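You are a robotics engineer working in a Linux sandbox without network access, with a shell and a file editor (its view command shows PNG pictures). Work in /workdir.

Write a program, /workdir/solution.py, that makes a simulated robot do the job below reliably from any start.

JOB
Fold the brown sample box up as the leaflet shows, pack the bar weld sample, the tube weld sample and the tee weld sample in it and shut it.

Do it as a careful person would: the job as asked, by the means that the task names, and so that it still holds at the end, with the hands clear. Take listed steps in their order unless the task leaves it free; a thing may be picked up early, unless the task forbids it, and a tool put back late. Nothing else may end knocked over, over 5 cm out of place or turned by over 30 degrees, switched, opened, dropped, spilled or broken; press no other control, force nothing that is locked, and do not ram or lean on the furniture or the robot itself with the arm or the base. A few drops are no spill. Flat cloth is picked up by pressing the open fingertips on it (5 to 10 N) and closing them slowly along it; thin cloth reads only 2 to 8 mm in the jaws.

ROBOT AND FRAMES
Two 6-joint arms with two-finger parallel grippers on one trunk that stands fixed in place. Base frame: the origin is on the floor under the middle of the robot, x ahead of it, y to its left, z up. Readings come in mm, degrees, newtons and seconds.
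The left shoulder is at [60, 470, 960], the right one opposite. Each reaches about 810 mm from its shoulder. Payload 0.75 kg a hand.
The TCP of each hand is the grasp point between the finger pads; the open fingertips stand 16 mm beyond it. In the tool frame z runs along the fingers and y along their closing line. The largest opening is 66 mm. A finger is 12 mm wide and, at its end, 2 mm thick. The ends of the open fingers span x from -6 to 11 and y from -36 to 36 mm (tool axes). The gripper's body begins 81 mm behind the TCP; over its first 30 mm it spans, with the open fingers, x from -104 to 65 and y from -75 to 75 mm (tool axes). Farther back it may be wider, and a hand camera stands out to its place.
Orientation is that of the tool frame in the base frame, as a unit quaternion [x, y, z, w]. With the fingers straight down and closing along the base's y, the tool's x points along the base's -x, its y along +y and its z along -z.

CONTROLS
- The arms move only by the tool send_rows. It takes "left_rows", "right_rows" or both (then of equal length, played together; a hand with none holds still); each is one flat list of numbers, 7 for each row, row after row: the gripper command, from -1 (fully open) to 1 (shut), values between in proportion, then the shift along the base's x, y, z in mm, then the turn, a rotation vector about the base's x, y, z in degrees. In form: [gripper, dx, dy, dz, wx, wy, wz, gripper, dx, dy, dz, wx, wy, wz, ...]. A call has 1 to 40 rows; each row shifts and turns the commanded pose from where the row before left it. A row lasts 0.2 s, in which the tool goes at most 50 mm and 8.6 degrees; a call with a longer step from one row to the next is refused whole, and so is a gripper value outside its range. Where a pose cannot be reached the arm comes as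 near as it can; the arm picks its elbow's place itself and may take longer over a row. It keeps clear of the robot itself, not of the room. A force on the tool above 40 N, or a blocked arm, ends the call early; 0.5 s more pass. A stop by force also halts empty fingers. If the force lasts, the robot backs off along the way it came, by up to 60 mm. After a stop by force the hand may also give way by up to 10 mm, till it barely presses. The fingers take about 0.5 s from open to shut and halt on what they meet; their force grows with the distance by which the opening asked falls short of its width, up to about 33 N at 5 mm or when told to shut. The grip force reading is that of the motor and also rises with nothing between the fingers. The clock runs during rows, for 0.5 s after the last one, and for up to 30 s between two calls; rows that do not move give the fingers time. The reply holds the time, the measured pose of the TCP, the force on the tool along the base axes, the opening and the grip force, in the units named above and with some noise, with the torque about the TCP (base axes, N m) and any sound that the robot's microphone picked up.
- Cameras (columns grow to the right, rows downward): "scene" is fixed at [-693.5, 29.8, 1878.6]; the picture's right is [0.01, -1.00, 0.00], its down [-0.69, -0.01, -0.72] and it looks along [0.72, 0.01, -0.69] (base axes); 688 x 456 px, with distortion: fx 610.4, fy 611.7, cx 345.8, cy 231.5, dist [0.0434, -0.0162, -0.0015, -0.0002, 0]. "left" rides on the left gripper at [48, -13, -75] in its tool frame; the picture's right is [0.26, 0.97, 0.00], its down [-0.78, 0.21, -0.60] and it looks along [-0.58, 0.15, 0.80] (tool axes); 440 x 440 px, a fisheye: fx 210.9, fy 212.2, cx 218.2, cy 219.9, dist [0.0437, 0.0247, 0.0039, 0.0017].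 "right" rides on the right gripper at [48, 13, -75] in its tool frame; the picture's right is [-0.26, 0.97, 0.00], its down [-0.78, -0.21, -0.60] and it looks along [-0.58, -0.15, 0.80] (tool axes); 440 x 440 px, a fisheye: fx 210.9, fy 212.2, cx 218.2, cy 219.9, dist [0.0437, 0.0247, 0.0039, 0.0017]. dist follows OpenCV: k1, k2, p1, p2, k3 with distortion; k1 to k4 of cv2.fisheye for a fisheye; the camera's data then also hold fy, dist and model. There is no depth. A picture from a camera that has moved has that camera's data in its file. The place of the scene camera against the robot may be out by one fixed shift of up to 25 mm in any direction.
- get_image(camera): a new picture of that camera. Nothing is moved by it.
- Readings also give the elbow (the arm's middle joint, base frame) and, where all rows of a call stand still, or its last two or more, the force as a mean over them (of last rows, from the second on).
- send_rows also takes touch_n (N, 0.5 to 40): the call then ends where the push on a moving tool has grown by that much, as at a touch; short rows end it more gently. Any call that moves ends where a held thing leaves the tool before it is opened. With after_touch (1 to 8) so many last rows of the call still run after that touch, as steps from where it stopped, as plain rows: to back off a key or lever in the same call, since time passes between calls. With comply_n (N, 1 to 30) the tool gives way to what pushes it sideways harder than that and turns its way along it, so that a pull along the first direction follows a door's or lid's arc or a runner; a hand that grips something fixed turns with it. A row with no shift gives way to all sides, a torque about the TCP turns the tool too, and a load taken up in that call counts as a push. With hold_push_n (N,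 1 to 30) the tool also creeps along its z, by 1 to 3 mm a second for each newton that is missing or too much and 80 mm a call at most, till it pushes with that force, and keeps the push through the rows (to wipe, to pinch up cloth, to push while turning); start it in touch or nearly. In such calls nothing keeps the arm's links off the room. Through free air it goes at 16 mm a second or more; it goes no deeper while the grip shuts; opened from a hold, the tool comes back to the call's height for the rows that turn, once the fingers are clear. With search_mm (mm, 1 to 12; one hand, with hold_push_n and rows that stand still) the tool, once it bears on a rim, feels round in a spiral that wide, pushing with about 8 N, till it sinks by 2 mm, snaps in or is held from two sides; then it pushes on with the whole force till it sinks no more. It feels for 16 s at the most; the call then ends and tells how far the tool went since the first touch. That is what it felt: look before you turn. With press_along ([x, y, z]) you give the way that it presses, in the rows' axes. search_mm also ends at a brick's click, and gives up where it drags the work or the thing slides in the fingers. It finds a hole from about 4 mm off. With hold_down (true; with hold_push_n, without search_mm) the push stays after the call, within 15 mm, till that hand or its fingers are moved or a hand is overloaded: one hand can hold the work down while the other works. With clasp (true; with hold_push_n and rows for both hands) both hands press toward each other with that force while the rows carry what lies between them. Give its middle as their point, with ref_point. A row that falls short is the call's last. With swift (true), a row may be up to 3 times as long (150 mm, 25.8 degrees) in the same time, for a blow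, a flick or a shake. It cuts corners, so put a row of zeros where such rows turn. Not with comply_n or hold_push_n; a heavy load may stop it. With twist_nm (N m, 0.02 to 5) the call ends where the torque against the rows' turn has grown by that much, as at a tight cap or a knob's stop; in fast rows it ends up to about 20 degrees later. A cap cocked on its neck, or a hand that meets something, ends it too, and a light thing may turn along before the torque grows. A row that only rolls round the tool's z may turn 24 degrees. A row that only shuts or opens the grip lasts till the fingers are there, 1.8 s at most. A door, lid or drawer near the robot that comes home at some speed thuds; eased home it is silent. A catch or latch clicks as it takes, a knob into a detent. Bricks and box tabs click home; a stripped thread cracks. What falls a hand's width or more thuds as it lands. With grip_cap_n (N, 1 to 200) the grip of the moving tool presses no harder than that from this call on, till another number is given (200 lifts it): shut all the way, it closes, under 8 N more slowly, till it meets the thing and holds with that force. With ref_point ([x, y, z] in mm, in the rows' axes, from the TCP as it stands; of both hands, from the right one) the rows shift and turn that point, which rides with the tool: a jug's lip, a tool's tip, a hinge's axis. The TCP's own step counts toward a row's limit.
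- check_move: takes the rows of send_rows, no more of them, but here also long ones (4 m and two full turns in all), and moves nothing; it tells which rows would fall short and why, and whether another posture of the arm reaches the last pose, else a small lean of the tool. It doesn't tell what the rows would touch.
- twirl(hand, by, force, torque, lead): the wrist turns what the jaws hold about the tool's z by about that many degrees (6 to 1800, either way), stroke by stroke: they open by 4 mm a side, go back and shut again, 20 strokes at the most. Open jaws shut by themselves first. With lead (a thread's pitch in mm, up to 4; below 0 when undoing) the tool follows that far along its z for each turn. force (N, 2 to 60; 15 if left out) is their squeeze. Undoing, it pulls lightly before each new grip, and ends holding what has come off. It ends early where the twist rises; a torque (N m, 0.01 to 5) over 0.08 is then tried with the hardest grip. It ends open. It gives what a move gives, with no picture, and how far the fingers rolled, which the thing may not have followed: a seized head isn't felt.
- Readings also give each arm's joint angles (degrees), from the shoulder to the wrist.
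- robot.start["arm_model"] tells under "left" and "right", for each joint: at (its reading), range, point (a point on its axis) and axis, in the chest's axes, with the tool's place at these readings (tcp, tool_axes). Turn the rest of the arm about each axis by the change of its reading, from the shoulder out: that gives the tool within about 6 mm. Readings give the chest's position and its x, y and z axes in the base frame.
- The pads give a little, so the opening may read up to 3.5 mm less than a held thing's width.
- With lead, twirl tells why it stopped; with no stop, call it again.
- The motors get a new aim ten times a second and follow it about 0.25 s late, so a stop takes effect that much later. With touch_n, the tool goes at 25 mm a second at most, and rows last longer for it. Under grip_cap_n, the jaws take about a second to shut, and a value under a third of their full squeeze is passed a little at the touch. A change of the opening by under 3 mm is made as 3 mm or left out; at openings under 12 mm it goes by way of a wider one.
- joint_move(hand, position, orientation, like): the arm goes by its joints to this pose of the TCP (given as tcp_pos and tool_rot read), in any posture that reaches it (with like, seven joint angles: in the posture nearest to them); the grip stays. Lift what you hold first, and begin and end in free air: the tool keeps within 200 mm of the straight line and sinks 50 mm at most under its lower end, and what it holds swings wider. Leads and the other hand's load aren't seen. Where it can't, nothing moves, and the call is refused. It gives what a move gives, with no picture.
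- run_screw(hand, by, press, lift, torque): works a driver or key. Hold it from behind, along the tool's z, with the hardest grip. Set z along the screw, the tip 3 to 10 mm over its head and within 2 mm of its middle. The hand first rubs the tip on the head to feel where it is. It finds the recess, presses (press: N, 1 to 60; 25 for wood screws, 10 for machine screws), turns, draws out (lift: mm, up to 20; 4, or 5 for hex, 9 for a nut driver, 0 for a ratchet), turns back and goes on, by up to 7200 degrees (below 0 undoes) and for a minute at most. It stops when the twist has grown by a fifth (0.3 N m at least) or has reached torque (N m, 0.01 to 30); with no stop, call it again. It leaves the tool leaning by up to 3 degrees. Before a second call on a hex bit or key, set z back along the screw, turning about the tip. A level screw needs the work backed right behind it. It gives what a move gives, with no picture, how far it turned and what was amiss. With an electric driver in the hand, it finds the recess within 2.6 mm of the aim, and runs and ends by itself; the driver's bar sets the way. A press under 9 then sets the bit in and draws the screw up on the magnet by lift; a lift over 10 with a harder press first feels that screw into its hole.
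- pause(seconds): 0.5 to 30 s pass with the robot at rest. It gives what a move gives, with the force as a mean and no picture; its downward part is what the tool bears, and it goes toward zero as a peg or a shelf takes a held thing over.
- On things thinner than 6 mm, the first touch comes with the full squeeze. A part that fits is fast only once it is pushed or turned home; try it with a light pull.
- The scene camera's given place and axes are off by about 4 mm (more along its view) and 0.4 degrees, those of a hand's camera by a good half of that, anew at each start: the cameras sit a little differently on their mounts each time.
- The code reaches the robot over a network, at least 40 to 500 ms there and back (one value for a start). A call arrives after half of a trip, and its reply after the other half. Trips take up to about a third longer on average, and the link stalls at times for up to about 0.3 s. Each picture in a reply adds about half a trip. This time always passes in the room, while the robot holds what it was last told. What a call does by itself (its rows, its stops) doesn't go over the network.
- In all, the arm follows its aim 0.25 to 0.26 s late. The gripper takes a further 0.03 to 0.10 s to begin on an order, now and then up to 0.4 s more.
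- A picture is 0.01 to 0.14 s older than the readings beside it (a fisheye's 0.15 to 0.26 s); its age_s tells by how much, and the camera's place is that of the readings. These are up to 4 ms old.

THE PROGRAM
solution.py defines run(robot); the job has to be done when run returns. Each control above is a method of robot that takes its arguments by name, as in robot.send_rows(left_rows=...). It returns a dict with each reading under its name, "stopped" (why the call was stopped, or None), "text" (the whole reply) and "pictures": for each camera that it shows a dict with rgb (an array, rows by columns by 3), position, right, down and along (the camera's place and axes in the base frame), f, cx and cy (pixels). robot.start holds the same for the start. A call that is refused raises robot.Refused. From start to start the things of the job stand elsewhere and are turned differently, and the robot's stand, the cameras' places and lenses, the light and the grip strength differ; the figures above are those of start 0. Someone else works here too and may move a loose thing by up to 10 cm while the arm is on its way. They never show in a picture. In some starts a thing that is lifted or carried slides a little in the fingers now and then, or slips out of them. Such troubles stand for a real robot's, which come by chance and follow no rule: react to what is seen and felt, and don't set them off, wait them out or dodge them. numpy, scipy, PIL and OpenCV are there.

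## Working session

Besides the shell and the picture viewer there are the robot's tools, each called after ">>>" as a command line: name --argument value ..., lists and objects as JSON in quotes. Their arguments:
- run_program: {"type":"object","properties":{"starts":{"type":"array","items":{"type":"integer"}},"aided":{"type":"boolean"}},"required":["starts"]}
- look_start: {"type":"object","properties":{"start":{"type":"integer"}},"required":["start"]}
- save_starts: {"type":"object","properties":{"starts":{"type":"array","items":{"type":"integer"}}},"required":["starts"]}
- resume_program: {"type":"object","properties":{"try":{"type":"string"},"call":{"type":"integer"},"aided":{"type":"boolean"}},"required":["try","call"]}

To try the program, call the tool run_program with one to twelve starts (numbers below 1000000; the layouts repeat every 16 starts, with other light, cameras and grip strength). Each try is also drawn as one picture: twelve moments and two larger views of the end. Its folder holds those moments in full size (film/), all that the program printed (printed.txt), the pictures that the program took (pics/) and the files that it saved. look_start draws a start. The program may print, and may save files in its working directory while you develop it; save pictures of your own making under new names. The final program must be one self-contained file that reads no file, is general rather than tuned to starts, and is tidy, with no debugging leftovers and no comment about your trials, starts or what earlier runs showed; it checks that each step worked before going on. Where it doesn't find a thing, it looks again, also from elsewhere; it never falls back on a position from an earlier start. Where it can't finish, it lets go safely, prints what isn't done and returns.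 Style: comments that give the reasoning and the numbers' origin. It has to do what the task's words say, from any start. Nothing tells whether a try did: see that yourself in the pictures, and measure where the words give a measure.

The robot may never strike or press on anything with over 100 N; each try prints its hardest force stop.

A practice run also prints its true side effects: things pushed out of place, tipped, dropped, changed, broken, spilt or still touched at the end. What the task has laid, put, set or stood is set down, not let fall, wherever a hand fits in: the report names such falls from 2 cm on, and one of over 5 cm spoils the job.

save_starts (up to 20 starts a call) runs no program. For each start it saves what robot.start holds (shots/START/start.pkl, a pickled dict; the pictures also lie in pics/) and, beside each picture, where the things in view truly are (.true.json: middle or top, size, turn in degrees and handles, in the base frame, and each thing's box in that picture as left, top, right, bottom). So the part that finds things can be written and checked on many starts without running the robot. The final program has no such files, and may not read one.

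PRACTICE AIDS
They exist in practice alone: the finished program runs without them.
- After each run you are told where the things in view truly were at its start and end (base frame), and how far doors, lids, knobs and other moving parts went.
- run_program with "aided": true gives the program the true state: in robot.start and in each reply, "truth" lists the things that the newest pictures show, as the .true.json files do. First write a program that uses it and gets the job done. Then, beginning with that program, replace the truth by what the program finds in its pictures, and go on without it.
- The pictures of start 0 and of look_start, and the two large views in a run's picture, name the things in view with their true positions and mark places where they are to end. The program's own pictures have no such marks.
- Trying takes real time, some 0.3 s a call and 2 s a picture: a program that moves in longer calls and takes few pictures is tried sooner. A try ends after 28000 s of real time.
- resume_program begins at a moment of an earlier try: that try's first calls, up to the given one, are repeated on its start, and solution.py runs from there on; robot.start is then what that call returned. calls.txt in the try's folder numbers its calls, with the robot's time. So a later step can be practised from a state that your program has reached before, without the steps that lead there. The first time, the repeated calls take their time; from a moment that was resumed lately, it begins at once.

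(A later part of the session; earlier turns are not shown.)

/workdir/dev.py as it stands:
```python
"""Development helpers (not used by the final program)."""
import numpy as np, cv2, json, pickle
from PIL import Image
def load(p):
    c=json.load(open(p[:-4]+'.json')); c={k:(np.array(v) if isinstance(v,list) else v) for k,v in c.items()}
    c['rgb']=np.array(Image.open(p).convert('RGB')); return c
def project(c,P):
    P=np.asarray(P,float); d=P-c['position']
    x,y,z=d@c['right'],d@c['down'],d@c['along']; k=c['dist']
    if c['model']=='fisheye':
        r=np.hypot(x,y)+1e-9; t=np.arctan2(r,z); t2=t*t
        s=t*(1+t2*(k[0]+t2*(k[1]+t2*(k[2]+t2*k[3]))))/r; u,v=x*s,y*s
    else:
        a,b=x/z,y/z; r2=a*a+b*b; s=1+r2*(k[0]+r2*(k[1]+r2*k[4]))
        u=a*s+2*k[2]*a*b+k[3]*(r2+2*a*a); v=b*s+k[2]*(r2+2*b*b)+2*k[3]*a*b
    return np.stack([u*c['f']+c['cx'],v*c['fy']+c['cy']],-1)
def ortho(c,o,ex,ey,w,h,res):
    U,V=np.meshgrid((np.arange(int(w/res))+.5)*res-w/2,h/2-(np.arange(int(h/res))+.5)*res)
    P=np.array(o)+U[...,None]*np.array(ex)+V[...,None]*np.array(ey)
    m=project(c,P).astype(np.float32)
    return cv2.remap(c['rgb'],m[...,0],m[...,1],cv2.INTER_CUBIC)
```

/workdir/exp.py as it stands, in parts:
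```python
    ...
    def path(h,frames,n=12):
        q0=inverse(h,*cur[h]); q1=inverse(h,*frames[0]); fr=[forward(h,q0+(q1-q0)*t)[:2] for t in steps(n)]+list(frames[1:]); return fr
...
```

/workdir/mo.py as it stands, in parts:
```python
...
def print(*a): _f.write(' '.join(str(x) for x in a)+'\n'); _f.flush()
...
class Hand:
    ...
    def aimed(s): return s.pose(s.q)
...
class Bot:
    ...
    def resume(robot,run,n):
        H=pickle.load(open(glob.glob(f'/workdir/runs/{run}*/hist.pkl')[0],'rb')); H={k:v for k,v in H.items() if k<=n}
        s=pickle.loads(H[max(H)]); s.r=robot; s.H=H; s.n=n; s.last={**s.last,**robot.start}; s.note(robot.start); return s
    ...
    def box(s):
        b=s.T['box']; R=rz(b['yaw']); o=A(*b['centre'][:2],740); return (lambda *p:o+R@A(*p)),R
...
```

```bash
cd /workdir; for r in 041 042 043 045; do echo == $r; ./o $r | cut -c1-140 | tail -48; done | head -170
```

```text
== 041
336 l carry err [-0.4 2.2 0.5] 0d F [-7 10 6] gap 1.7 | 449,113,0 
337 l leave err [-2.1 1.6 -2.8] 0d F [0 0 -5] gap 13.7 | 449,113,0 
339 PIC left 449,113,0 
340 PIC scene 449,113,0 
['box', 'bar weld sample', 'inside', 'tube weld sample', 'tee weld sample', 'left side', 'left front ear', 'front wall', 'wall top', 'inner 
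341 PIC left 449,113,0 
346 l close err [-0.2 0.4 -0.0 ] 0d F [-6 2 23] gap 44.2 | 447,113,0 
347 l roll 26 err [3.2 0.5 -1.2] 1d F [-10 2 26] gap 42.6 | 447,113,0 llw=32
348 l roll 48 err [-0.3 0.4 -2.8] 0d F [-16 5 30] gap 36.7 | 448,113,0 llw=52
held 448,113,0 
352 l open err [3.5 0.8 -1.5] 0d F [8 -2 -4] gap 54.6 | 457,110,-1 llw=20
353 PIC left 457,110,-1 
358 l close err [1.3 1.4 0.1] 1d F [-5 3 20] gap 41.7 | 455,110,-1 
359 l roll 26 err [4.7 1.4 -1.2] 1d F [-7 2 20] gap 38.4 | 455,110,-1 llw=53
360 l roll 48 err [0.8 1.5 -2.2] 1d F [-13 3 24] gap 33.3 | 455,110,-1 llw=74
361 l squeeze err [0.4 1.4 -2.3] 0d F [-12 3 23] gap 32.8 | 455,110,-1 wt=85 llw=73
held 455,110,-1 
365 l open err [2.5 -0.5 -0.5] 1d F [8 -3 -3] gap 52.6 | 462,106,-2 llw=40
366 PIC left 462,106,-2 
 s.sg=h.turn([s.at(u,z,l)[:2] for u,z,l in keys])
 ~~~~~~^^^^^^^^^^^^^^^^^^^^^^^^^^^^^^^^^^^^^
 File "/workdir/mo.py", line 87, in turn
 if best is None: raise RuntimeError(f'no reach {s.h} {[(p,None if s.ik(p,R) is None else deg(s.ik(p,R))) for p,R in frames]}')
 ^^^^^^^^^^^^^^^^^^^^^^^^^^^^^^^^^^^^^^^^^^^^^^^^^^^^^^^^^^^^^^^^^^^^^^^^^^^^^^^^^^^^^^^^^^^^^^^^^^^^^^^^^^^^^
RuntimeError: no reach left [(array([362.2, 329.6, 759.0 ]), array([-43.9, 27.4, 152.5, 138.1, 49.5, 90.1])), (array([392.0 , 328.6, 766.9])

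== 042
372 l close err [7.5 0.0 0.3] 1d F [-1 0 18] gap 26.3 | 462,106,-2 llw=55
373 l roll 26 err [8.2 0.1 -4.9] 2d F [-2 1 11] gap 2.5 | 458,106,-2 llw=112 rlw=1
374 l roll 30 err [-1.6 -0.1 -0.4] 0d F [-12 2 25] gap 2.2 | 458,106,-2 llw=118
held 458,106,-2 llw=120
377 l back 0 err [1.2 -0.3 1.9] 1d F [3 -1 4] gap 2.2 | 461,105,-2 llw=90
378 l leave err [-0.5 -0.4 -0.3] 0d F [-1 1 -6] gap 14.0 | 462,104,-2 t5 z751.0 llw=72
379 PIC left 462,104,-2 t5 z751.0 
384 l grip err [-0.0 -2.7 1.7] 0d F [0 1 0] gap 1.7 | 461,104,-2 llw=71
385 l roll err [13.9 -3.2 -2.9] 4d F [-6 1 24] gap 3.9 | 467,102,-3 llw=142
386 l push err [6.4 -2.5 -3.1] 2d F [3 -1 15] gap 14.3 | 468,103,-2 llw=154
held 469,103,-2 
388 l back err [-0.0 -2.9 1.4] 0d F [8 -3 -4] gap 16.0 | 470,103,-3 llw=90
389 PIC left 470,103,-3 
390 PIC left 470,103,-3 
395 l close err [1.6 0.1 0.6] 0d F [7 -2 13] gap 46.8 | 473,103,-3 
396 l roll 26 err [-4.9 0.0 -2.8] 1d F [4 -2 14] gap 36.4 | 472,103,-3 rlw=9
397 l roll 48 err [-10.0 -0.7 -14.3] 3d F [2 2 17] gap 0.0 | 475,104,-3 
held 475,104,-3 
401 l open err [0.4 -1.1 -1.3] 0d F [-16 4 1] gap 55.2 | 471,103,-1 llw=89
402 PIC left 471,103,-1 
407 l close err [0.8 1.9 0.8] 0d F [7 -1 10] gap 47.6 | 474,103,-1 rlw=10
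408 l roll 26 err [-3.3 2.0 -1.7] 1d F [6 -2 7] gap 39.5 | 472,103,0 rlw=38
409 l roll 48 err [-1.2 1.6 -1.4] 2d F [1 2 21] gap 36.1 | 474,101,1 rlw=55
held 474,101,1 
STOP stopped in row 1 (left hand): the held thing left the tool; the comman
413 l open err [7.3 -3.1 10.0 ] 2d F [-15 4 1] gap 54.3 | 464,104,0 rlw=25
414 PIC left 464,104,0 
421 l close err [0.3 0.6 1.1] 0d F [3 1 10] gap 40.3 | 465,104,0 rlw=26
422 l roll 26 err [-1.8 1.0 -1.7] 1d F [11 -4 6] gap 31.9 | 465,103,0 rlw=56
423 l roll 48 err [0.7 0.1 -0.5] 1d F [3 2 20] gap 30.8 | 466,103,1 rlw=78
425 l back 0 err [10.8 -0.4 7.9] 2d F [-1 2 15] gap 21.6 | 458,104,1 rlw=43
427 l open err [1.6 -0.0 0.1] 0d F [1 0 -5] gap 50.7 | 457,105,0 rlw=40
428 PIC left 457,105,0 
433 l close err [-3.6 0.8 0.6] 1d F [5 0 13] gap 32.2 | 459,105,0 rlw=49
434 l roll 26 err [-8.3 1.3 -3.8] 1d F [2 -2 8] gap 13.2 | 458,104,1 rlw=94
435 l roll 30 err [-4.0 2.1 -2.9] 1d F [10 -4 4] gap 2.5 | 458,106,0 rlw=116
held 457,106,0 rlw=117
438 l back 0 err [0.2 1.3 2.3] 1d F [-10 2 9] gap 2.2 | 455,106,0 rlw=90
439 l leave err [-0.1 1.1 -0.0 ] 0d F [3 -1 -5] gap 14.3 | 451,106,2 rlw=66
35),42)])
 File "/workdir/ops.py", line 52, in __init__
 s.sg=h.turn([s.at(u,z,l)[:2] for u,z,l in keys])
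 ~~~~~~^^^^^^^^^^^^^^^^^^^^^^^^^^^^^^^^^^^^^
 File "/workdir/mo.py", line 87, in turn
 if best is None: raise RuntimeError(f'no reach {s.h} {[(p,None if s.ik(p,R) is None else deg(s.ik(p,R))) for p,R in frames]}')
 ^^^^^^^^^^^^^^^^^^^^^^^^^^^^^^^^^^^^^^^^^^^^^^^^^^^^^^^^^^^^^^^^^^^^^^^^^^^^^^^^^^^^^^^^^^^^^^^^^^^^^^^^^^^^^
RuntimeError: no reach left [(array([564.7, 325.0 , 758.8]), None), (array([534.8, 325.0 , 766.9]), array([-20.1, 32.8, 101.6, 14.8, 27.5, 5

== 043
443 l carry err [1.6 -2.2 0.1] 0d F [7 -8 -3] gap 2.0 | 402,108,1 
444 l leave err [-1.0 1.5 -3.4] 1d F [1 0 -7] gap 14.0 | 401,109,1 
445 PIC left 401,109,1 
450 l grip err [1.4 -1.1 0.7] 1d F [14 -6 0] gap 2.0 | 400,109,1 
STOP stopped in row 21 (left hand): the force on the tool passed its limit 
451 l roll err [0.0 0.0 0.] 0d F [0 0 -1] gap 2.0 | 390,108,2 rlw=130
452 l push err [-7.9 -1.0 -3.1] 2d F [1 3 12] gap 14.8 | 381,103,6 rlw=104
held 380,103,6 rlw=103
454 l back err [3.2 -2.0 4.3] 1d F [-1 -1 -5] gap 14.8 | 382,109,4 rlw=71
455 PIC left 382,109,4 
456 PIC left 382,109,4 
463 l close err [-2.4 3.9 0.1] 1d F [-6 8 27] gap 47.0 | 384,115,4 rlw=70
464 l roll 26 err [-2.3 0.1 -1.4] 1d F [-6 6 25] gap 43.4 | 384,115,4 lf=35
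465 l roll 48 err [-2.0 5.9 -3.1] 1d F [-6 11 25] gap 36.4 | 384,115,4 lf=52
held 384,115,4 
STOP stopped in row 1 (left hand): the held thing left the tool; the comman
469 l open err [3.7 -4.4 3.7] 1d F [4 -2 -4] gap 55.4 | 386,69,3 lbe=84 rbe=83 lf=19
470 PIC left 386,69,3 
475 l close err [-2.3 1.7 0.1] 1d F [-5 5 23] gap 42.3 | 387,73,3 
476 l roll 26 err [-2.1 -2.3 -1.3] 1d F [-7 4 23] gap 38.9 | 387,73,3 lf=54
477 l roll 48 err [-1.9 2.6 -2.4] 1d F [-7 8 24] gap 33.3 | 387,73,3 lf=72
479 l back 0 err [4.6 6.1 4.0 ] 0d F [4 2 16] gap 26.9 | 391,54,3 lf=29
481 l open err [0.6 -0.3 -1.1] 0d F [-1 -2 -5] gap 53.5 | 390,54,2 lf=33
482 PIC left 390,54,2 
487 l close err [-2.2 2.3 0.0 ] 1d F [-5 3 21] gap 37.2 | 391,57,3 
488 l roll 26 err [-1.9 -4.7 -3.9] 2d F [-4 1 16] gap 22.4 | 391,57,3 lf=81
489 l roll 30 err [-2.0 -1.0 -3.4] 1d F [-3 3 18] gap 10.9 | 391,58,3 lf=100
held 391,59,2 lf=112
492 l back 0 err [-0.5 3.9 1.3] 1d F [3 -2 5] gap 2.2 | 393,58,3 lf=90
493 l leave err [0.2 3.6 -2.2] 0d F [0 1 -5] gap 14.3 | 393,48,2 bw=1 lid=2 lf=64
494 PIC left 393,47,2 lid=1
499 l grip err [-1.7 -1.2 0.5] 0d F [3 -1 0] gap 2.0 | 392,45,2 bw=0 lid=0 lf=63
500 l roll err [-2.4 -22.9 -2.9] 4d F [-5 4 26] gap 3.1 | 382,26,0 lf=138
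501 l push err [-5.1 -10.3 0.8] 2d F [-1 -4 21] gap 14.8 | 382,25,1 lf=148
held 382,25,0 
503 l back err [-0.2 -1.7 2.1] 0d F [7 -4 -5] gap 16.2 | 383,19,0 lf=80
504 PIC left 383,19,0 
506 PIC scene 383,19,0 
== 045
540 l carry err [0.1 0.5 0.8] 0d F [-5 14 5] gap 1.7 | 385,11,0 
541 l leave err [-0.1 0.3 -3.7] 1d F [1 -1 -5] gap 13.7 | 386,10,1 rbe=84
543 PIC scene 386,10,1 
545 PIC right 386,10,1 
549 r grip err [-1.0 -0.2 0.4] 0d F [-5 -1 5] gap 3.4 | 386,10,1 
SHORT ['right hand out of reach, approached as far as the arm can: row 21 (row 21: the arm is stretched; short by 12.0 mm and 6.0 degrees)']
553 r set err [-15.1 -13.6 7.1] 1d F [2 2 4] gap 3.4 | 386,10,1 
555 r up err [5.7 16.7 -3.8] 3d F [-8 -10 1] gap 13.4 | 386,10,1 
556 PIC right 386,10,1 
SHORT ['right hand out of reach, approached as far as the arm can: row 1 (row 1: the arm is stretched; short by 21.0 mm and 2.0 degrees)']
560 PIC right 386,10,1 
564 r grip err [7.7 0.0 13.7] 2d F [-4 -2 29] gap 0.0 | 386,10,1 
568 r set err [0.2 0.9 1.6] 0d F [0 0 4] gap 0.0 | 386,10,1 
570 r up err [-0.3 -1.0 0.3] 1d F [1 1 -6] gap 10.4 | 386,10,1 
571 PIC right 386,10,1 
573 PIC right 386,10,1 
577 r grip err [-1.2 0.1 -0.2] 1d F [-2 -1 0] gap 19.0 | 386,10,1 
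581 r set err [-2.0 -1.4 -0.3] 0d F [-8 -9 3] gap 19.0 | 386,10,1 
583 r up err [-0.0 -0.1 3.2] 1d F [2 0 -6] gap 29.1 | 386,10,1 
584 PIC right 386,10,1 
586 PIC scene 386,10,1 
^^^^^^^^^
 File "/workdir/ops.py", line 52, in __init__
 s.sg=h.turn([s.at(u,z,l)[:2] for u,z,l in keys])
 ~~~~~~^^^^^^^^^^^^^^^^^^^^^^^^^^^^^^^^^^^^^
 File "/workdir/mo.py", line 87, in turn
 if best is None: raise RuntimeError(f'no reach {s.h} {[(p,None if s.ik(p,R) is None else deg(s.ik(p,R))) for p,R in frames]}')
 ^^^^^^^^^^^^^^^^^^^^^^^^^^^^^^^^^^^^^^^^^^^^^^^^^^^^^^^^^^^^^^^^^^^^^^^^^^^^^^^^^^^^^^^^^^^^^^^^^^^^^^^^^^^^^
RuntimeError: no reach left [(array([382.1, 231.5, 830.0 ]), array([-24.5, 15.5, 118.2, -35.8, 40.7, 0.9])), (array([384.6, 91.5, 915.0 ]), 
```

View /workdir/start0/pics/000_scene.png

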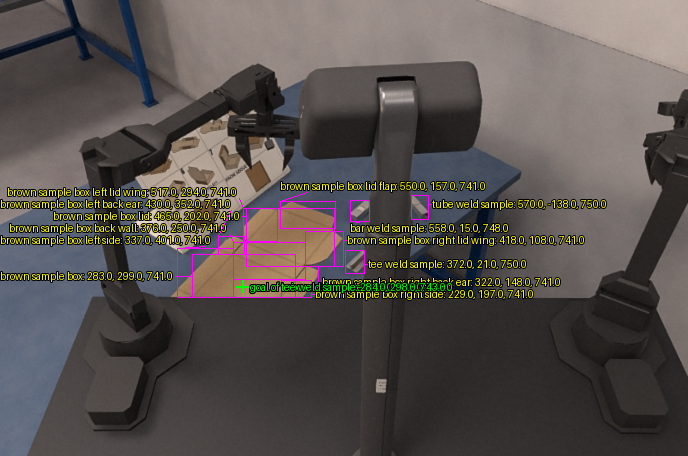

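```bash
cd /workdir; cat maps.py | head -50; ls v | head -50; python3 -c "
import json
for s in range(16):
    T={}
    for c in ('scene','left','right'):
        t=json.load(open(f'shots/{s}/pics/000_{c}.true.json'))
        for x in (t if isinstance(t,list) else t.get('things',t)): T[x['name']]=x
    print(s,[(n[:4],[round(v) for v in x['centre'][:2]],round(x['yaw'])) for n,x in T.items() if n in ('brown sample box','leaflet') or 'weld sample' in n and 'goal' not in n])
"
```

```text
import json,glob,pickle,numpy as np,cv2
from dev import *; from an3 import HALF; from kin import Rz
tiles=[]
for s in [0,3,4,6,10,11,14,5,1,2,7,8,9,12,13,15]:
    c=load(glob.glob(f'shots/{s}/pics/*scene.png')[0]); T={}
    for f in glob.glob(f'shots/{s}/pics/*.true.json'):
        for t in json.load(open(f))['things']: T[t['name']]=t
    res=3.6; im=ortho(c,[450,130,740],[0,-1,0],[1,0,0],1400,900,res).copy()
    px=lambda p:(int((130-p[1])/res+700/res),int((450-p[0])/res+450/res))
    b=T['brown sample box']; P=np.r_[HALF,HALF[::-1]*[-1,1]]@Rz(np.radians(b['yaw']))[:2,:2].T+b['centre'][:2]
    cv2.polylines(im,[np.array([px(p) for p in P])],True,(255,255,0))
    for n,t in T.items():
        if 'weld' in n or n=='leaflet':
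            w,d=t['size'][:2]; Q=np.array([(-w,-d),(w,-d),(w,d),(-w,d)])/2@Rz(np.radians(t['yaw']))[:2,:2].T+t['centre'][:2]
            cv2.polylines(im,[np.array([px(p) for p in Q])],True,(255,0,0) if 'weld' in n else (255,0,255))
    for sh in ((60,470),(60,-470)): cv2.circle(im,px(sh),int(580/res),(0,255,0))
    cv2.line(im,px((195,800)),px((195,-600)),(0,255,255)); cv2.putText(im,str(s),(3,18),0,.7,(255,255,0),2); tiles.append(im)
    print(s,b['centre'][:2],b['yaw'],[(n[:4],t['centre'][:2],t['yaw']) for n,t in T.items() if 'weld' in n or n=='leaflet'])
Image.fromarray(np.vstack([np.hstack(tiles[i:i+4]) for i in range(0,16,4)])).save('v/a.png')
a.png
l0.png
left0.png
left1.png
right0.png
right1.png
scene0.png
scene1.png
scene2.png
scene3.png
0 [('brow', [283, 299], -118), ('bar ', [558, 15], 141), ('tube', [570, -138], -153), ('tee ', [372, 21], -37)]
1 [('brow', [388, 59], 1), ('bar ', [589, -182], -49), ('tube', [497, -300], -108), ('tee ', [334, -276], -48)]
2 [('brow', [468, 6], -8), ('bar ', [605, -251], 0), ('tube', [627, -157], -109), ('tee ', [462, -240], -28)]
3 [('brow', [321, 294], 45), ('bar ', [582, 143], 106), ('tube', [545, 249], 34), ('tee ', [452, -155], -48), ('leaf', [606, 467], -55)]
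4 [('brow', [380, 250], 71), ('bar ', [409, -130], 116), ('tube', [552, -5], -60), ('tee ', [602, -158], -4)]
5 [('brow', [324, 59], -24), ('bar ', [313, -291], -168), ('tube', [298, -203], 168), ('tee ', [554, -235], 178)]
6 [('brow', [352, 190], 49), ('bar ', [613, -79], -22), ('tube', [525, -29], 65), ('tee ', [419, -110], -42)]
7 [('brow', [474, 31], 12), ('bar ', [509, -228], 30), ('tube', [392, -259], 177), ('tee ', [554, -343], -90)]
8 [('brow', [462, 74], -11), ('bar ', [601, -328], 69), ('tube', [398, -207], 180), ('tee ', [522, -233], -79)]
9 [('brow', [430, 42], 2), ('bar ', [401, -226], -79), ('tube', [325, -355], 122), ('tee ', [524, -385], 137)]
10 [('brow', [433, 253], 26), ('bar ', [548, 21], -129), ('tube', [452, -31], -51), ('tee ', [618, 71], 143)]
11 [('brow', [302, 171], 51), ('bar ', [596, -97], 4), ('tube', [395, -86], -46), ('tee ', [481, -150], -67)]
12 [('brow', [466, 16], 3), ('bar ', [317, -193], -50), ('tube', [539, -382], 159), ('tee ', [305, -298], 79)]
13 [('brow', [397, -6], -5), ('bar ', [304, -328], 88), ('tube', [341, -233], 131), ('tee ', [527, -316], -174)]
14 [('brow', [424, 208], 27), ('bar ', [385, -89], 5), ('tube', [510, -32], 75), ('tee ', [646, 136], 55)]
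15 [('brow', [436, 19], 22), ('bar ', [364, -335], -7), ('tube', [495, -231], -89), ('tee ', [558, -277], -66)]
```

```bash
cd /workdir; python3 maps.py >/dev/null 2>&1; python3 -c "
from PIL import Image; print(Image.open('v/a.png').size)"
```

```text
(1552, 1000)
```

View /workdir/v/a.png

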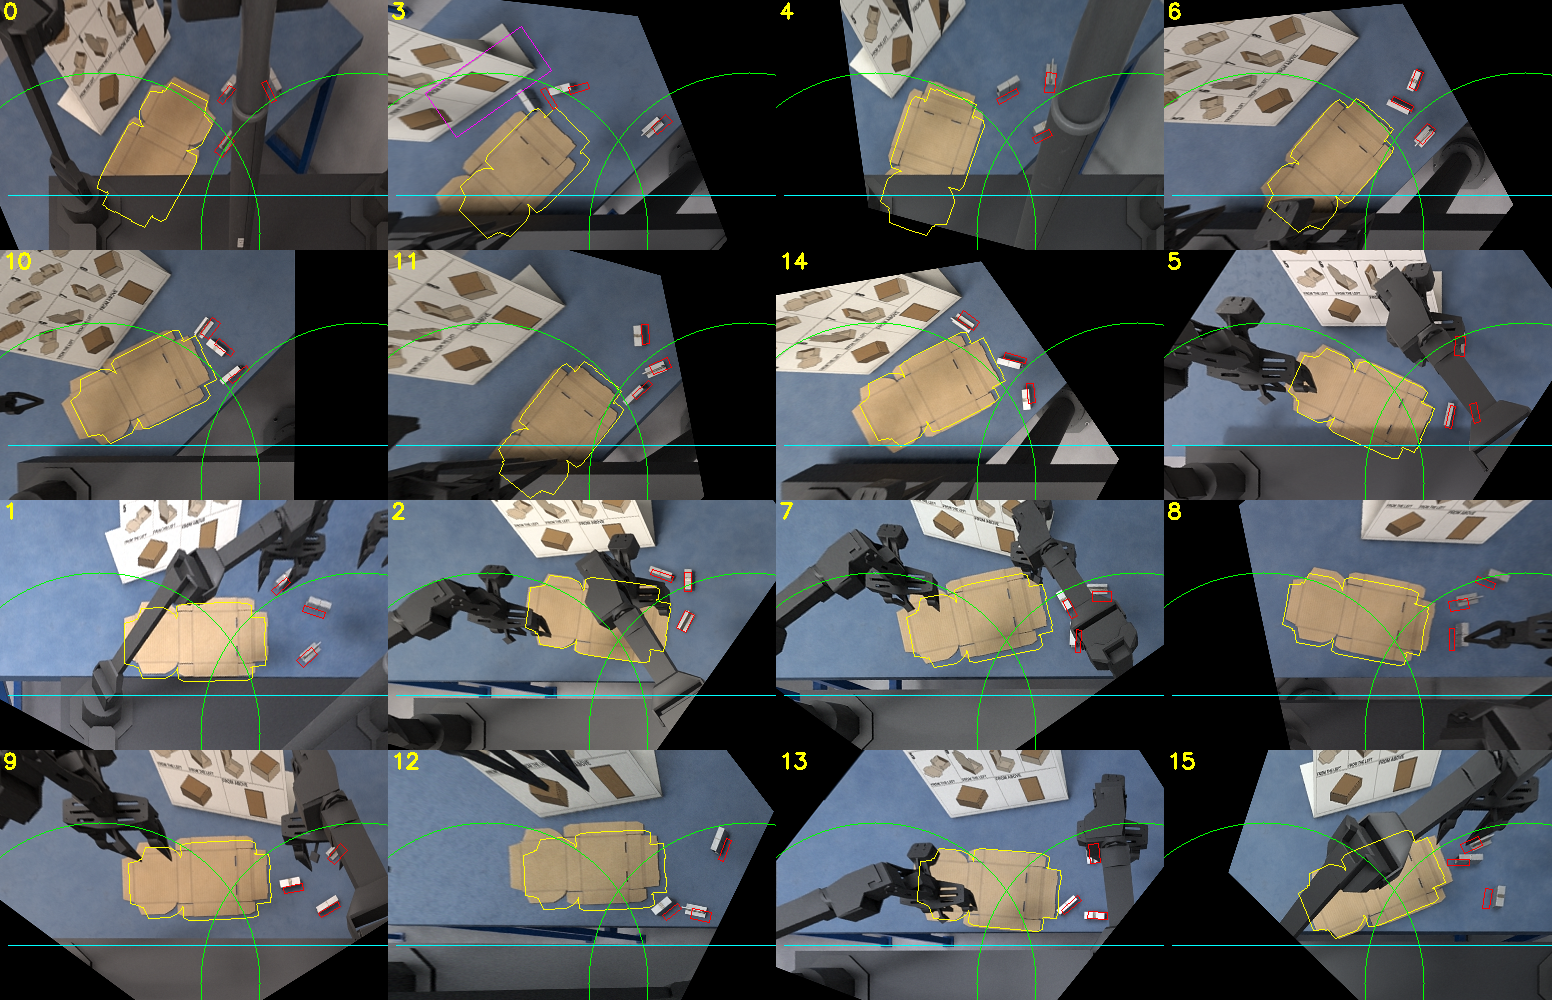

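```bash
cd /workdir; for r in 021 022 023 024 025 027 028; do echo == $r; ./o $r | grep -v PIC | cut -c1-125 | tail -34 | sed -e 's/ err//; s/\[\([^]]*\)\] \([0-9]*\)d F \[[^]]*\]/[\1]/'; done | head -190
```

```text
== 021
99 l carry [-0.3 -3.1 -0.5] gap 2.0 | 399,217,0 
100 l leave [-0.1 -1.0 -1.1] gap 14.0 | 399,217,0 
106 l grip [-1.0 0.4 1.5] gap 1.7 | 396,218,0 rlw=1
107 l roll [-8.5 -0.2 -1.8] gap 2.5 | 390,217,0 rs=136 rfe=-1
108 l push [-4.3 -0.0 -1.8] gap 17.9 | 383,218,-1 ls=76 rs=141 rfe=-8 rbe=-8
held 383,218,-1 rs=144 rfe=-17 rbe=-17
110 l back [-2.4 1.8 2.1] gap 16.0 | 373,220,-2 rs=83 rfe=-4 rbe=-4
115 l grip [0.7 -0.1 -0.6] gap 1.7 | 372,220,-2 
116 l roll [4.7 -0.3 -3.5] gap 3.1 | 373,219,-2 ls=139 lfe=-4 lbe=-4
117 l push [3.8 0.3 -0.6] gap 18.2 | 381,219,-2 ls=144 lfe=-16 lbe=-16
held 381,219,-2 ls=147 lfe=-25 lbe=-26
119 l back [1.0 -0.4 -1.5] gap 16.0 | 391,221,-1 ls=86 lfe=-10 lbe=-10
== 022
124 r hold [0.9 0.4 2.0 ] gap 0.0 | 391,222,-1 
129 l grip [0.9 0.6 2.2] gap 1.7 | 391,222,-1 rbe=-5
130 l ear [0.9 2.1 3.1] gap 1.7 | 391,223,0 bw=-1 rbe=147
held 391,223,0 
133 l leave [-0.4 -1.2 2.0 ] gap 13.7 | 391,222,-1 bw=0 rbe=85
139 l grip [-0.0 -0.7 -1.2] gap 1.7 | 390,223,0 lbe=-9
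140 l ear [0.4 -0.2 -0.9] gap 1.7 | 391,223,0 ls=87 lbe=149
held 391,223,0 ls=86
143 l leave [-0.8 -2.4 -2.1] gap 13.7 | 391,223,0 ls=87 lbe=86
149 l grip [1.3 0.3 1.3] gap 1.7 | 390,224,0 iw=1 rs=84 rfe=-3
150 l ear [1.3 0.6 0.9] gap 1.7 | 390,224,0 iw=0 bw=-1 rs=83 rfe=148
held 391,224,0 
153 l leave [1.7 0.4 0.9] gap 13.7 | 391,224,0 bw=0 rfe=86
160 r hold [0.6 -2.0 3.9] gap 0.0 | 388,216,-1 rfe=85
163 l grip [2.8 1.0 -2.1] gap 2.0 | 388,216,-1 ls=85
164 l ear [2.2 -2.8 -0.6] gap 1.7 | 388,216,-1 t1 z742.0 ls=86 lfe=146 fw=-2 iw=1
held 388,216,-1 t1 z742.0 ls=85 fw=-3 wt=1 iw=2 bw=1
167 l leave [-1.6 -0.1 -4.0 ] gap 13.7 | 388,216,-1 ls=86 lfe=84 fw=-1 wt=0 iw=1 bw=0
174 l land [-0.8 -1.3 1.8] gap 65.0 | 385,209,-2 fw=0 iw=0
175 l close [-0.8 -3.1 1.4] gap 56.3 | 385,206,-2 wt=1
176 l roll 28 [-1.8 4.4 -5.7] gap 31.9 | 386,211,-2 wt=0 rbe=84
177 l back 15 [-0.6 2.6 -3.7] gap 0.0 | 386,203,-2 
178 l open [1.6 -0.3 -2.3] gap 63.3 | 388,223,-2 
183 l land [0.8 -1.3 1.8] gap 65.0 | 388,223,-2 
184 l close [0.8 -2.9 1.4] gap 55.2 | 388,220,-2 wt=1
185 l roll 28 [-1.7 -0.3 -1.5] gap 42.6 | 388,227,-3 wt=10 iw=21 lbe=85
186 l back 15 [-1.1 -4.6 2.6] gap 38.6 | 386,231,-2 wt=3 iw=15
187 l open [1.2 -0.7 -0.2] gap 63.0 | 386,240,-2 fw=-1 wt=-1 iw=5 rfe=84
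192 l land [2.0 -0.3 1.8] gap 64.7 | 386,240,-2 
193 l close [1.5 -4.2 1.5] gap 55.4 | 386,236,-2 fw=0 wt=0
194 l roll 28 [-2.1 -0.3 -1.6] gap 42.6 | 387,243,-4 lfe=83 wt=9 iw=26
195 l back 15 [-1.3 -5.4 2.1] gap 40.9 | 384,245,-3 wt=4 iw=20
196 l open [-0.3 -0.9 -0.6] gap 63.6 | 385,257,-3 wt=-2 iw=6
== 023
202 l carry [1.3 -1.3 -0.2] gap 2.0 | 372,297,-1 wt=-1
203 l leave [-1.8 1.4 -2.4] gap 14.0 | 372,298,-1 
209 l close [-1.5 -3.5 1.0 ] gap 55.7 | 372,294,-1 wt=0
210 l roll 26 [-3.6 -0.4 -1.4] gap 44.2 | 374,300,-2 wt=10 iw=26
211 l roll 48 [-2.8 -3.6 -0.5] gap 42.6 | 375,302,-3 wt=4 iw=52
held 375,302,-2 wt=2 iw=55
STOP stopped in row 2 (left hand): the held thing left the tool; the comman
215 l open [5.2 -2.5 7.9] gap 65.5 | 376,318,-1 wt=0 iw=28
223 l close [-1.7 -1.1 0.8] gap 50.7 | 376,315,-1 
224 l roll 26 [-2.8 0.2 -2.3] gap 35.8 | 376,319,-1 wt=7 iw=53
225 l roll 48 [-2.2 -5.6 -0.5] gap 34.2 | 376,319,-1 wt=3 iw=80
227 l back 0 [-1.2 -6.1 2.1] gap 2.2 | 376,320,-1 wt=0 iw=89
228 l roll 48 [-0.5 -1.4 0.2] gap 2.2 | 379,322,-2 wt=16 iw=119
held 379,322,-2 
230 l back 0 [0.7 -2.7 2.5] gap 2.2 | 378,322,-1 wt=2 iw=88
231 l leave [-0.8 -1.3 -1.9] gap 14.3 | 377,327,-2 t1 z743.0 fw=2 wt=4 iw=72 bw=1
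238 l grip [0.7 -1.5 -0.1] gap 2.0 | 377,329,-2 fw=1 iw=70 bw=0
239 l roll [0.8 2.6 -4.3] gap 2.2 | 378,332,-3 fw=0 wt=5 iw=129
240 l push [-2.4 -0.4 -4.6] gap 16.2 | 377,336,-3 wt=10 iw=153
held 377,336,-3 
242 l back [0.7 -1.2 -0.2] gap 16.8 | 379,345,-2 wt=4 iw=87
== 024
249 l close [-1.3 -5.4 1.2] gap 51.5 | 380,343,-2 wt=5 iw=92
250 l roll 26 [-2.5 -3.3 0.6] gap 50.4 | 381,346,-4 fw=28 wt=9 iw=97
251 l roll 48 [-1.9 -2.4 1.2] gap 50.1 | 381,346,-4 ls=85 fw=49 iw=102
held 381,346,-4 
255 l open [-2.2 -3.0 0.0 ] gap 66.1 | 380,376,-2 fw=19 wt=4 iw=90
262 l close [-2.6 -3.1 0.6] gap 50.4 | 380,373,-2 
263 l roll 26 [-1.6 -2.1 -1.2] gap 45.6 | 380,373,-2 lfe=84 fw=52
264 l roll 48 [-1.2 -3.2 -0.7] gap 44.8 | 380,373,-2 ls=84 lfe=87 fw=75 rs=82 rfe=87
265 l squeeze [-1.0 -3.1 0.3] gap 42.6 | 381,373,-2 fw=76
held 381,373,-2 
269 l open [-2.0 -1.1 -1.2] gap 66.1 | 384,381,-2 lfe=84 fw=43 wt=2 iw=72 rfe=86
276 l close [0.6 1.1 0.7] gap 39.2 | 385,380,-2 fw=42 rfe=85
277 l roll 26 [0.9 5.5 -3.8] gap 20.7 | 385,379,-3 ls=83 lfe=89 fw=89 wt=3 iw=66 rfe=89
278 l roll 48 [1.4 -1.5 -1.7] gap 18.8 | 385,378,-3 ls=60 lfe=154 fw=111 wt=9 iw=55 rs=60 rfe=154
279 l squeeze [1.7 -0.1 -3.6] gap 14.6 | 385,378,-3 ls=53 lfe=156 fw=116 wt=8 iw=46 rs=53 rfe=157
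held 385,378,-3 ls=49 fw=119 wt=7 iw=42 rs=49
283 l open [1.5 0.0 1.3] gap 55.4 | 386,382,-3 ls=70 lfe=93 fw=65 wt=2 iw=56 rs=69 rfe=93
== 025
276 l close [0.7 0.7 0.9] gap 40.6 | 385,379,-2 fw=42 rfe=85
277 l roll 26 [1.2 6.4 -4.6] gap 20.2 | 385,378,-3 ls=83 lfe=90 fw=90 iw=64 rfe=90
278 l roll 30 [1.3 -2.1 -0.3] gap 19.0 | 385,378,-3 ls=79 lfe=123 fw=94 iw=58 rs=81 rfe=131
279 l squeeze [1.4 -1.7 -0.3] gap 18.5 | 385,378,-3 ls=78 lfe=124 fw=95 iw=57 rfe=137
held 385,378,-3 ls=70 lfe=141 fw=102 iw=45 rs=71 rfe=142
283 l open [2.0 -0.1 1.5] gap 55.7 | 386,387,-2 lfe=84 fw=57 iw=66 rfe=86
287 l roll [66.0 11.0 77.] [-0.2 4.8 -4.0 ] gap 65.8 | 386,387,-2 fw=56 iw=70
288 l roll [77.0 25.0 83.] [-2.0 1.9 -4.8] gap 65.8 | 386,387,-2 
289 l roll [84.0 42.0 88.] [-2.8 -0.1 -4.0 ] gap 53.5 | 388,408,-2 fw=40 wt=4 iw=78
290 l roll [88.0 57.0 86.] [-4.6 1.7 -5.8] gap 36.1 | 388,420,-2 fw=46
STOP stopped in row 5 (left hand): the held thing left the tool; the comman
291 l roll [90.0 72.0 92.] [0.0 0.0 0.] gap 12.9 | 393,412,-2 fw=68 wt=1 iw=49
STOP stopped in row 5 (left hand): the held thing left the tool; the comman
292 l roll [90.0 80.0 98.] [0.0 0.0 0.] gap 10.4 | 395,401,-2 fw=73 iw=41
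293 l squeeze [2.2 -1.1 1.5] gap 2.2 | 396,392,-1 lfe=89 fw=88 wt=-3 iw=17 rfe=89
294 l down [2.7 -1.0 3.5] gap 2.0 | 397,391,-1 iw=16
297 l up [3.2 -1.5 3.9] gap 2.0 | 398,391,-1 t1 z743.0 bw=1
298 l loose [3.8 -2.3 4.7] gap 16.2 | 398,405,-1 lfe=84 fw=64 wt=2 iw=41 lbe=84 bw=0 rfe=86 rbe=83
== 027
288 l carry [1.0 2.5 0.8] gap 1.7 | 350,73,0 rfe=85
289 l leave [-0.7 0.7 -3.0 ] gap 13.7 | 350,73,0 
295 l hold [0.0 0.3 2.2] gap 0.0 | 350,73,0 
300 r push [2.0 2.9 1.9] gap 66.1 | 350,73,0 ls=81 lfe=122 fw=94 wt=3 iw=73 rs=81
301 r lean [1.9 4.2 4.6] gap 66.1 | 350,73,0 t1 z744.0 lfe=110 bw=1 rs=80
302 r over [1.8 4.8 5.9] gap 41.4 | 350,73,0 t2 z744.0 bw=2
303 r press [3.8 6.9 15.8] gap 33.9 | 351,74,0 lfe=113 fw=95 wt=13 iw=71 bw=0 rs=79
304 r down [4.2 9.1 29.3] gap 24.4 | 351,74,0 lfe=117 wt=14 iw=72 rs=78
305 r in [4.3 10.4 37.4] gap 17.1 | 351,74,0 lfe=118
306 r squeeze [4.4 9.5 37.3] gap 13.4 | 351,74,0 iw=73
STOP stopped in row 3 (right hand): the force on the tool passed its limit 
308 r push [0.0 0.0 0.] gap 14.0 | 351,74,0 lfe=117 fw=94 wt=7 iw=83 rs=79
held 351,74,0 
== 028
300 r push [1.6 3.4 1.0 ] gap 66.1 | 350,73,0 lfe=90 fw=90 iw=73 rfe=90
301 r lean [-0.1 1.3 -1.5] gap 66.1 | 350,73,0 t1 z743.0 lfe=89 fw=86 bw=1 rfe=89
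302 r fix [0.0 1.0 0.6] gap 65.8 | 350,73,0 t1 z743.0 fw=85
303 r over [0.0 1.6 1.7] gap 43.7 | 350,73,0 t2 z744.0 fw=86 iw=76 bw=2
304 r press [-1.7 3.6 -0.8] gap 36.1 | 350,73,0 lfe=91 fw=90 wt=9 iw=113 bw=0 rs=83 rfe=90
305 r down [-1.9 4.6 9.0 ] gap 26.3 | 350,73,0 ls=84 lfe=90 wt=13 iw=119
306 r in [-1.6 5.7 17.0 ] gap 20.2 | 350,73,0 ls=85 wt=20 iw=122
307 r squeeze [-1.5 3.8 16.8] gap 16.5 | 350,73,0 ls=86 wt=23 iw=126
STOP stopped in row 5 (right hand): the force on the tool passed its limit 
309 r push [0.0 0.0 0.] gap 13.4 | 350,73,0 ls=87 wt=33 iw=126
held 351,73,0 fw=91 wt=50 iw=124
```

```bash
cd /workdir; cat > /tmp/h.py <<'E'
import sys,os; os.chdir('/tmp'); sys.path.insert(0,'/workdir')
import builtins,pickle,glob,numpy as np
from mo import *
print=builtins.print
for run,calls in (('022',(124,130,150,160,164)),('036',(292,297,299,300)),('037',(302,305,306,307,309)),('040',(311,314,315,321,325)),('025',(276,277))):
    H=pickle.load(open(glob.glob(f'/workdir/runs/{run}*/hist.pkl')[0],'rb'))
    for n in calls:
        if n not in H: continue
        b=pickle.loads(H[n]); B,R=b.box(); o=B(0,0,0); s=f'{run}@{n} '
        for h in (b.L,b.R):
            p,Rt=h.aimed(); s+=f'{h.h[0]} {(p-o)@R} z{np.round(Rt[:,2]@R*100)} x{np.round(Rt[:,0]@R*100)} g{h.g:.0f} F{h.F@R} | '
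        print(s.replace('  ',' ').replace('. ',' '))
H=pickle.load(open(glob.glob(f'/workdir/runs/036*/hist.pkl')[0],'rb')); b=pickle.loads(H[292]); print({k:t['now'] for k,t in b.T.items() if 'now' in t})
E
python3 /tmp/h.py; tail -3 runs/040*/calls.txt; grep -n "heard" -r runs/040*/printed.txt | head -3
```

```text
022@124 l [-100.8  -0.9  76.7] z[ -3  0 -100.] x[ 2 100 -0.] g16 F[0 0 0.] | r [ -60 -169  3.] z[ 0 67 -74.] x[ 0 74 67.] g0 F[ 0  0 -22.] | 
022@130 l [76.6 45.4 28.7] z[-13  0 -99.] x[-54 -84  7.] g0 F[0 0 0.] | r [ -62.9 -168.9  3 ] z[ 1 67 -74.] x[ 1 74 67.] g0 F[ 0  0 -22.] | 
022@150 l [ 76.5 -48.8 28.6] z[-12 -0 -99.] x[-53 85  6.] g0 F[0 0 0.] | r [ -61.9 -169.9  3 ] z[ 1 67 -74.] x[ 1 74 67.] g0 F[ 0  0 -22.] | 
022@160 l [ 68.3 -70.1 75.3] z[-12 -0 -99.] x[-99 -2 12.] g14 F[0 0 0.] | r [ 65.8 -158.9  3 ] z[ -1 67 -74.] x[ 1 -74 -67.] g0 F[ 0  0 -22.] | 
022@164 l [-73.9 -47.8 27.6] z[  6  -0 -100.] x[-53 -85 -3.] g0 F[0 0 0.] | r [ 65.8 -158.9  3 ] z[ -1 67 -74.] x[ 1 -74 -67.] g0 F[ 0  0 -22.] | 
036@292 l [20 15 3.] z[ -0 -41 -91.] x[-100  0  0.] g0 F[ 0  0 -18.] | r [-123.3 -676  260 ] z[  0  -0 -100.] x[-99 16 -0.] g66 F[0 0 0.] | 
036@297 l [20 15 3.] z[ -0 -41 -91.] x[-100  0  0.] g0 F[ 0  0 -18.] | r [-50 -71.6 58.9] z[ 0 91 -42.] x[-100  0  0.] g66 F[-0 3 0.] | 
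036@299 l [20 15 3.] z[ -0 -41 -91.] x[-100  0  0.] g0 F[ 0  0 -18.] | r [-50 -78.4 41.1] z[ 0 91 -42.] x[-100  -0  -0.] g29 F[ -0  2 -14.] | 
036@300 l [20 15 6.] z[ -0 -41 -91.] x[-100  0  0.] g0 F[0 0 0.] | r [-50 -78.4 41.1] z[ 0 91 -42.] x[-100  -0  -0.] g29 F[ -0  2 -14.] | 
037@302 l [ 62 -68.5 62 ] z[  0  -0 -100.] x[-100  -0  -0.] g50 F[0 0 0.] | r [-50 -78.4 41.1] z[ 0 91 -42.] x[-100  -0  -0.] g29 F[ -0  2 -14.] | 
037@305 l [ 60.9 -68.6 22.5] z[  0  0 -100.] x[-100  0  -0.] g31 F[0 0 0.] | r [-50.7 -76.2 41.1] z[ 0 91 -42.] x[-100  -0  -0.] g29 F[ -0  2 -14.] | 
037@306 l [ 60.3 -73.7 16.5] z[ -0  -5 -100.] x[-100  -0  0.] g21 F[ 0 0 -6.] | r [-51.7 -76.1 41.1] z[ 0 91 -42.] x[-100  -0  -0.] g29 F[ -0  2 -14.] | 
037@307 l [ 60.8 -75  14.6] z[ 0 -10 -99.] x[-100  -2  0.] g0 F[ 0 0 -4.] | r [-51.2 -75.8 41.1] z[ -2 91 -42.] x[-100  -2  -0.] g29 F[ -0  2 -14.] | 
037@309 l [ 60.3 -77.2 14.6] z[ -0 -10 -99.] x[-100  -0  0.] g0 F[ 0 0 -4.] | r [-51.7 -78.1 39.1] z[ 0 91 -42.] x[-100  0  -0.] g29 F[ -0  3 -14.] | 
040@311 l [ 59 -79  14.6] z[ -0 -10 -99.] x[-100  -0  0.] g0 F[ 0 0 -4.] | r [-50.5 -60.5 66 ] z[ -0 87 -50.] x[-100  -0  0.] g0 F[0 0 0.] | 
040@314 l [ 59 -79  14.6] z[ -0 -10 -99.] x[-100  -0  0.] g0 F[ 0 0 -4.] | r [-50.5 -60.5 56 ] z[ -0 87 -50.] x[-100  -0  0.] g0 F[0 0 0.] | 
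040@315 l [ 58.9 -80  14.6] z[ -0 -10 -99.] x[-100  -0  0.] g0 F[ 0  0 -10.] | r [-50.6 -61.5 56 ] z[ -0 87 -50.] x[-100  -0  0.] g0 F[0 0 0.] | 
040@321 l [ 60.9 -80.3 14.6] z[ -0 -10 -99.] x[-100  -0  0.] g0 F[ 0  0 -10.] | r [-48.7 -61.8 53 ] z[ -0 87 -50.] x[-100  -0  -0.] g0 F[ -0  8.2 -33 ] | 
040@325 l [ 60.6 -80.5 14.6] z[ -0 -10 -99.] x[-100  2  0.] g16 F[ 0  0 -10.] | r [-48.6 -60.1 53 ] z[ 2 87 -50.] x[-100  2  -0.] g0 F[ 0.1  8.2 -33 ] | 
025@276 l [ -1.1 -98.4  1.7] z[ -0  6 -100.] x[-100  -0  0.] g0 F[ 0  0 -15.] | r [  3.6 -819.4 260 ] z[  0  0 -100.] x[-100  -3  -0.] g66 F[0 0 0.] | 
025@277 l [ 0.6 -95.7 13.2] z[ 1 -44 -90.] x[-100  -2  -0.] g0 F[ 0  0 -15.] | r [ 17.8 -818.2 260 ] z[  0  0 -100.] x[-100  -5  -0.] g66 F[0 0 0.] | 
{'left side': 83.2, 'left front ear': 84.2, 'front wall': 50.4, 'wall top': 2.4, 'inner wall': 72.7, 'left back ear': 84.7, 'back wall': 0.1, 'right side': 81.9, 'right front ear': 85.4, 'left lid wing': 0.1, 'right back ear': 83.6, 'lid': -0.1, 'right lid wing': 0.6}
326 561.3 s get_image
327 563.5 s send_rows
328 563.6 s get_image
```

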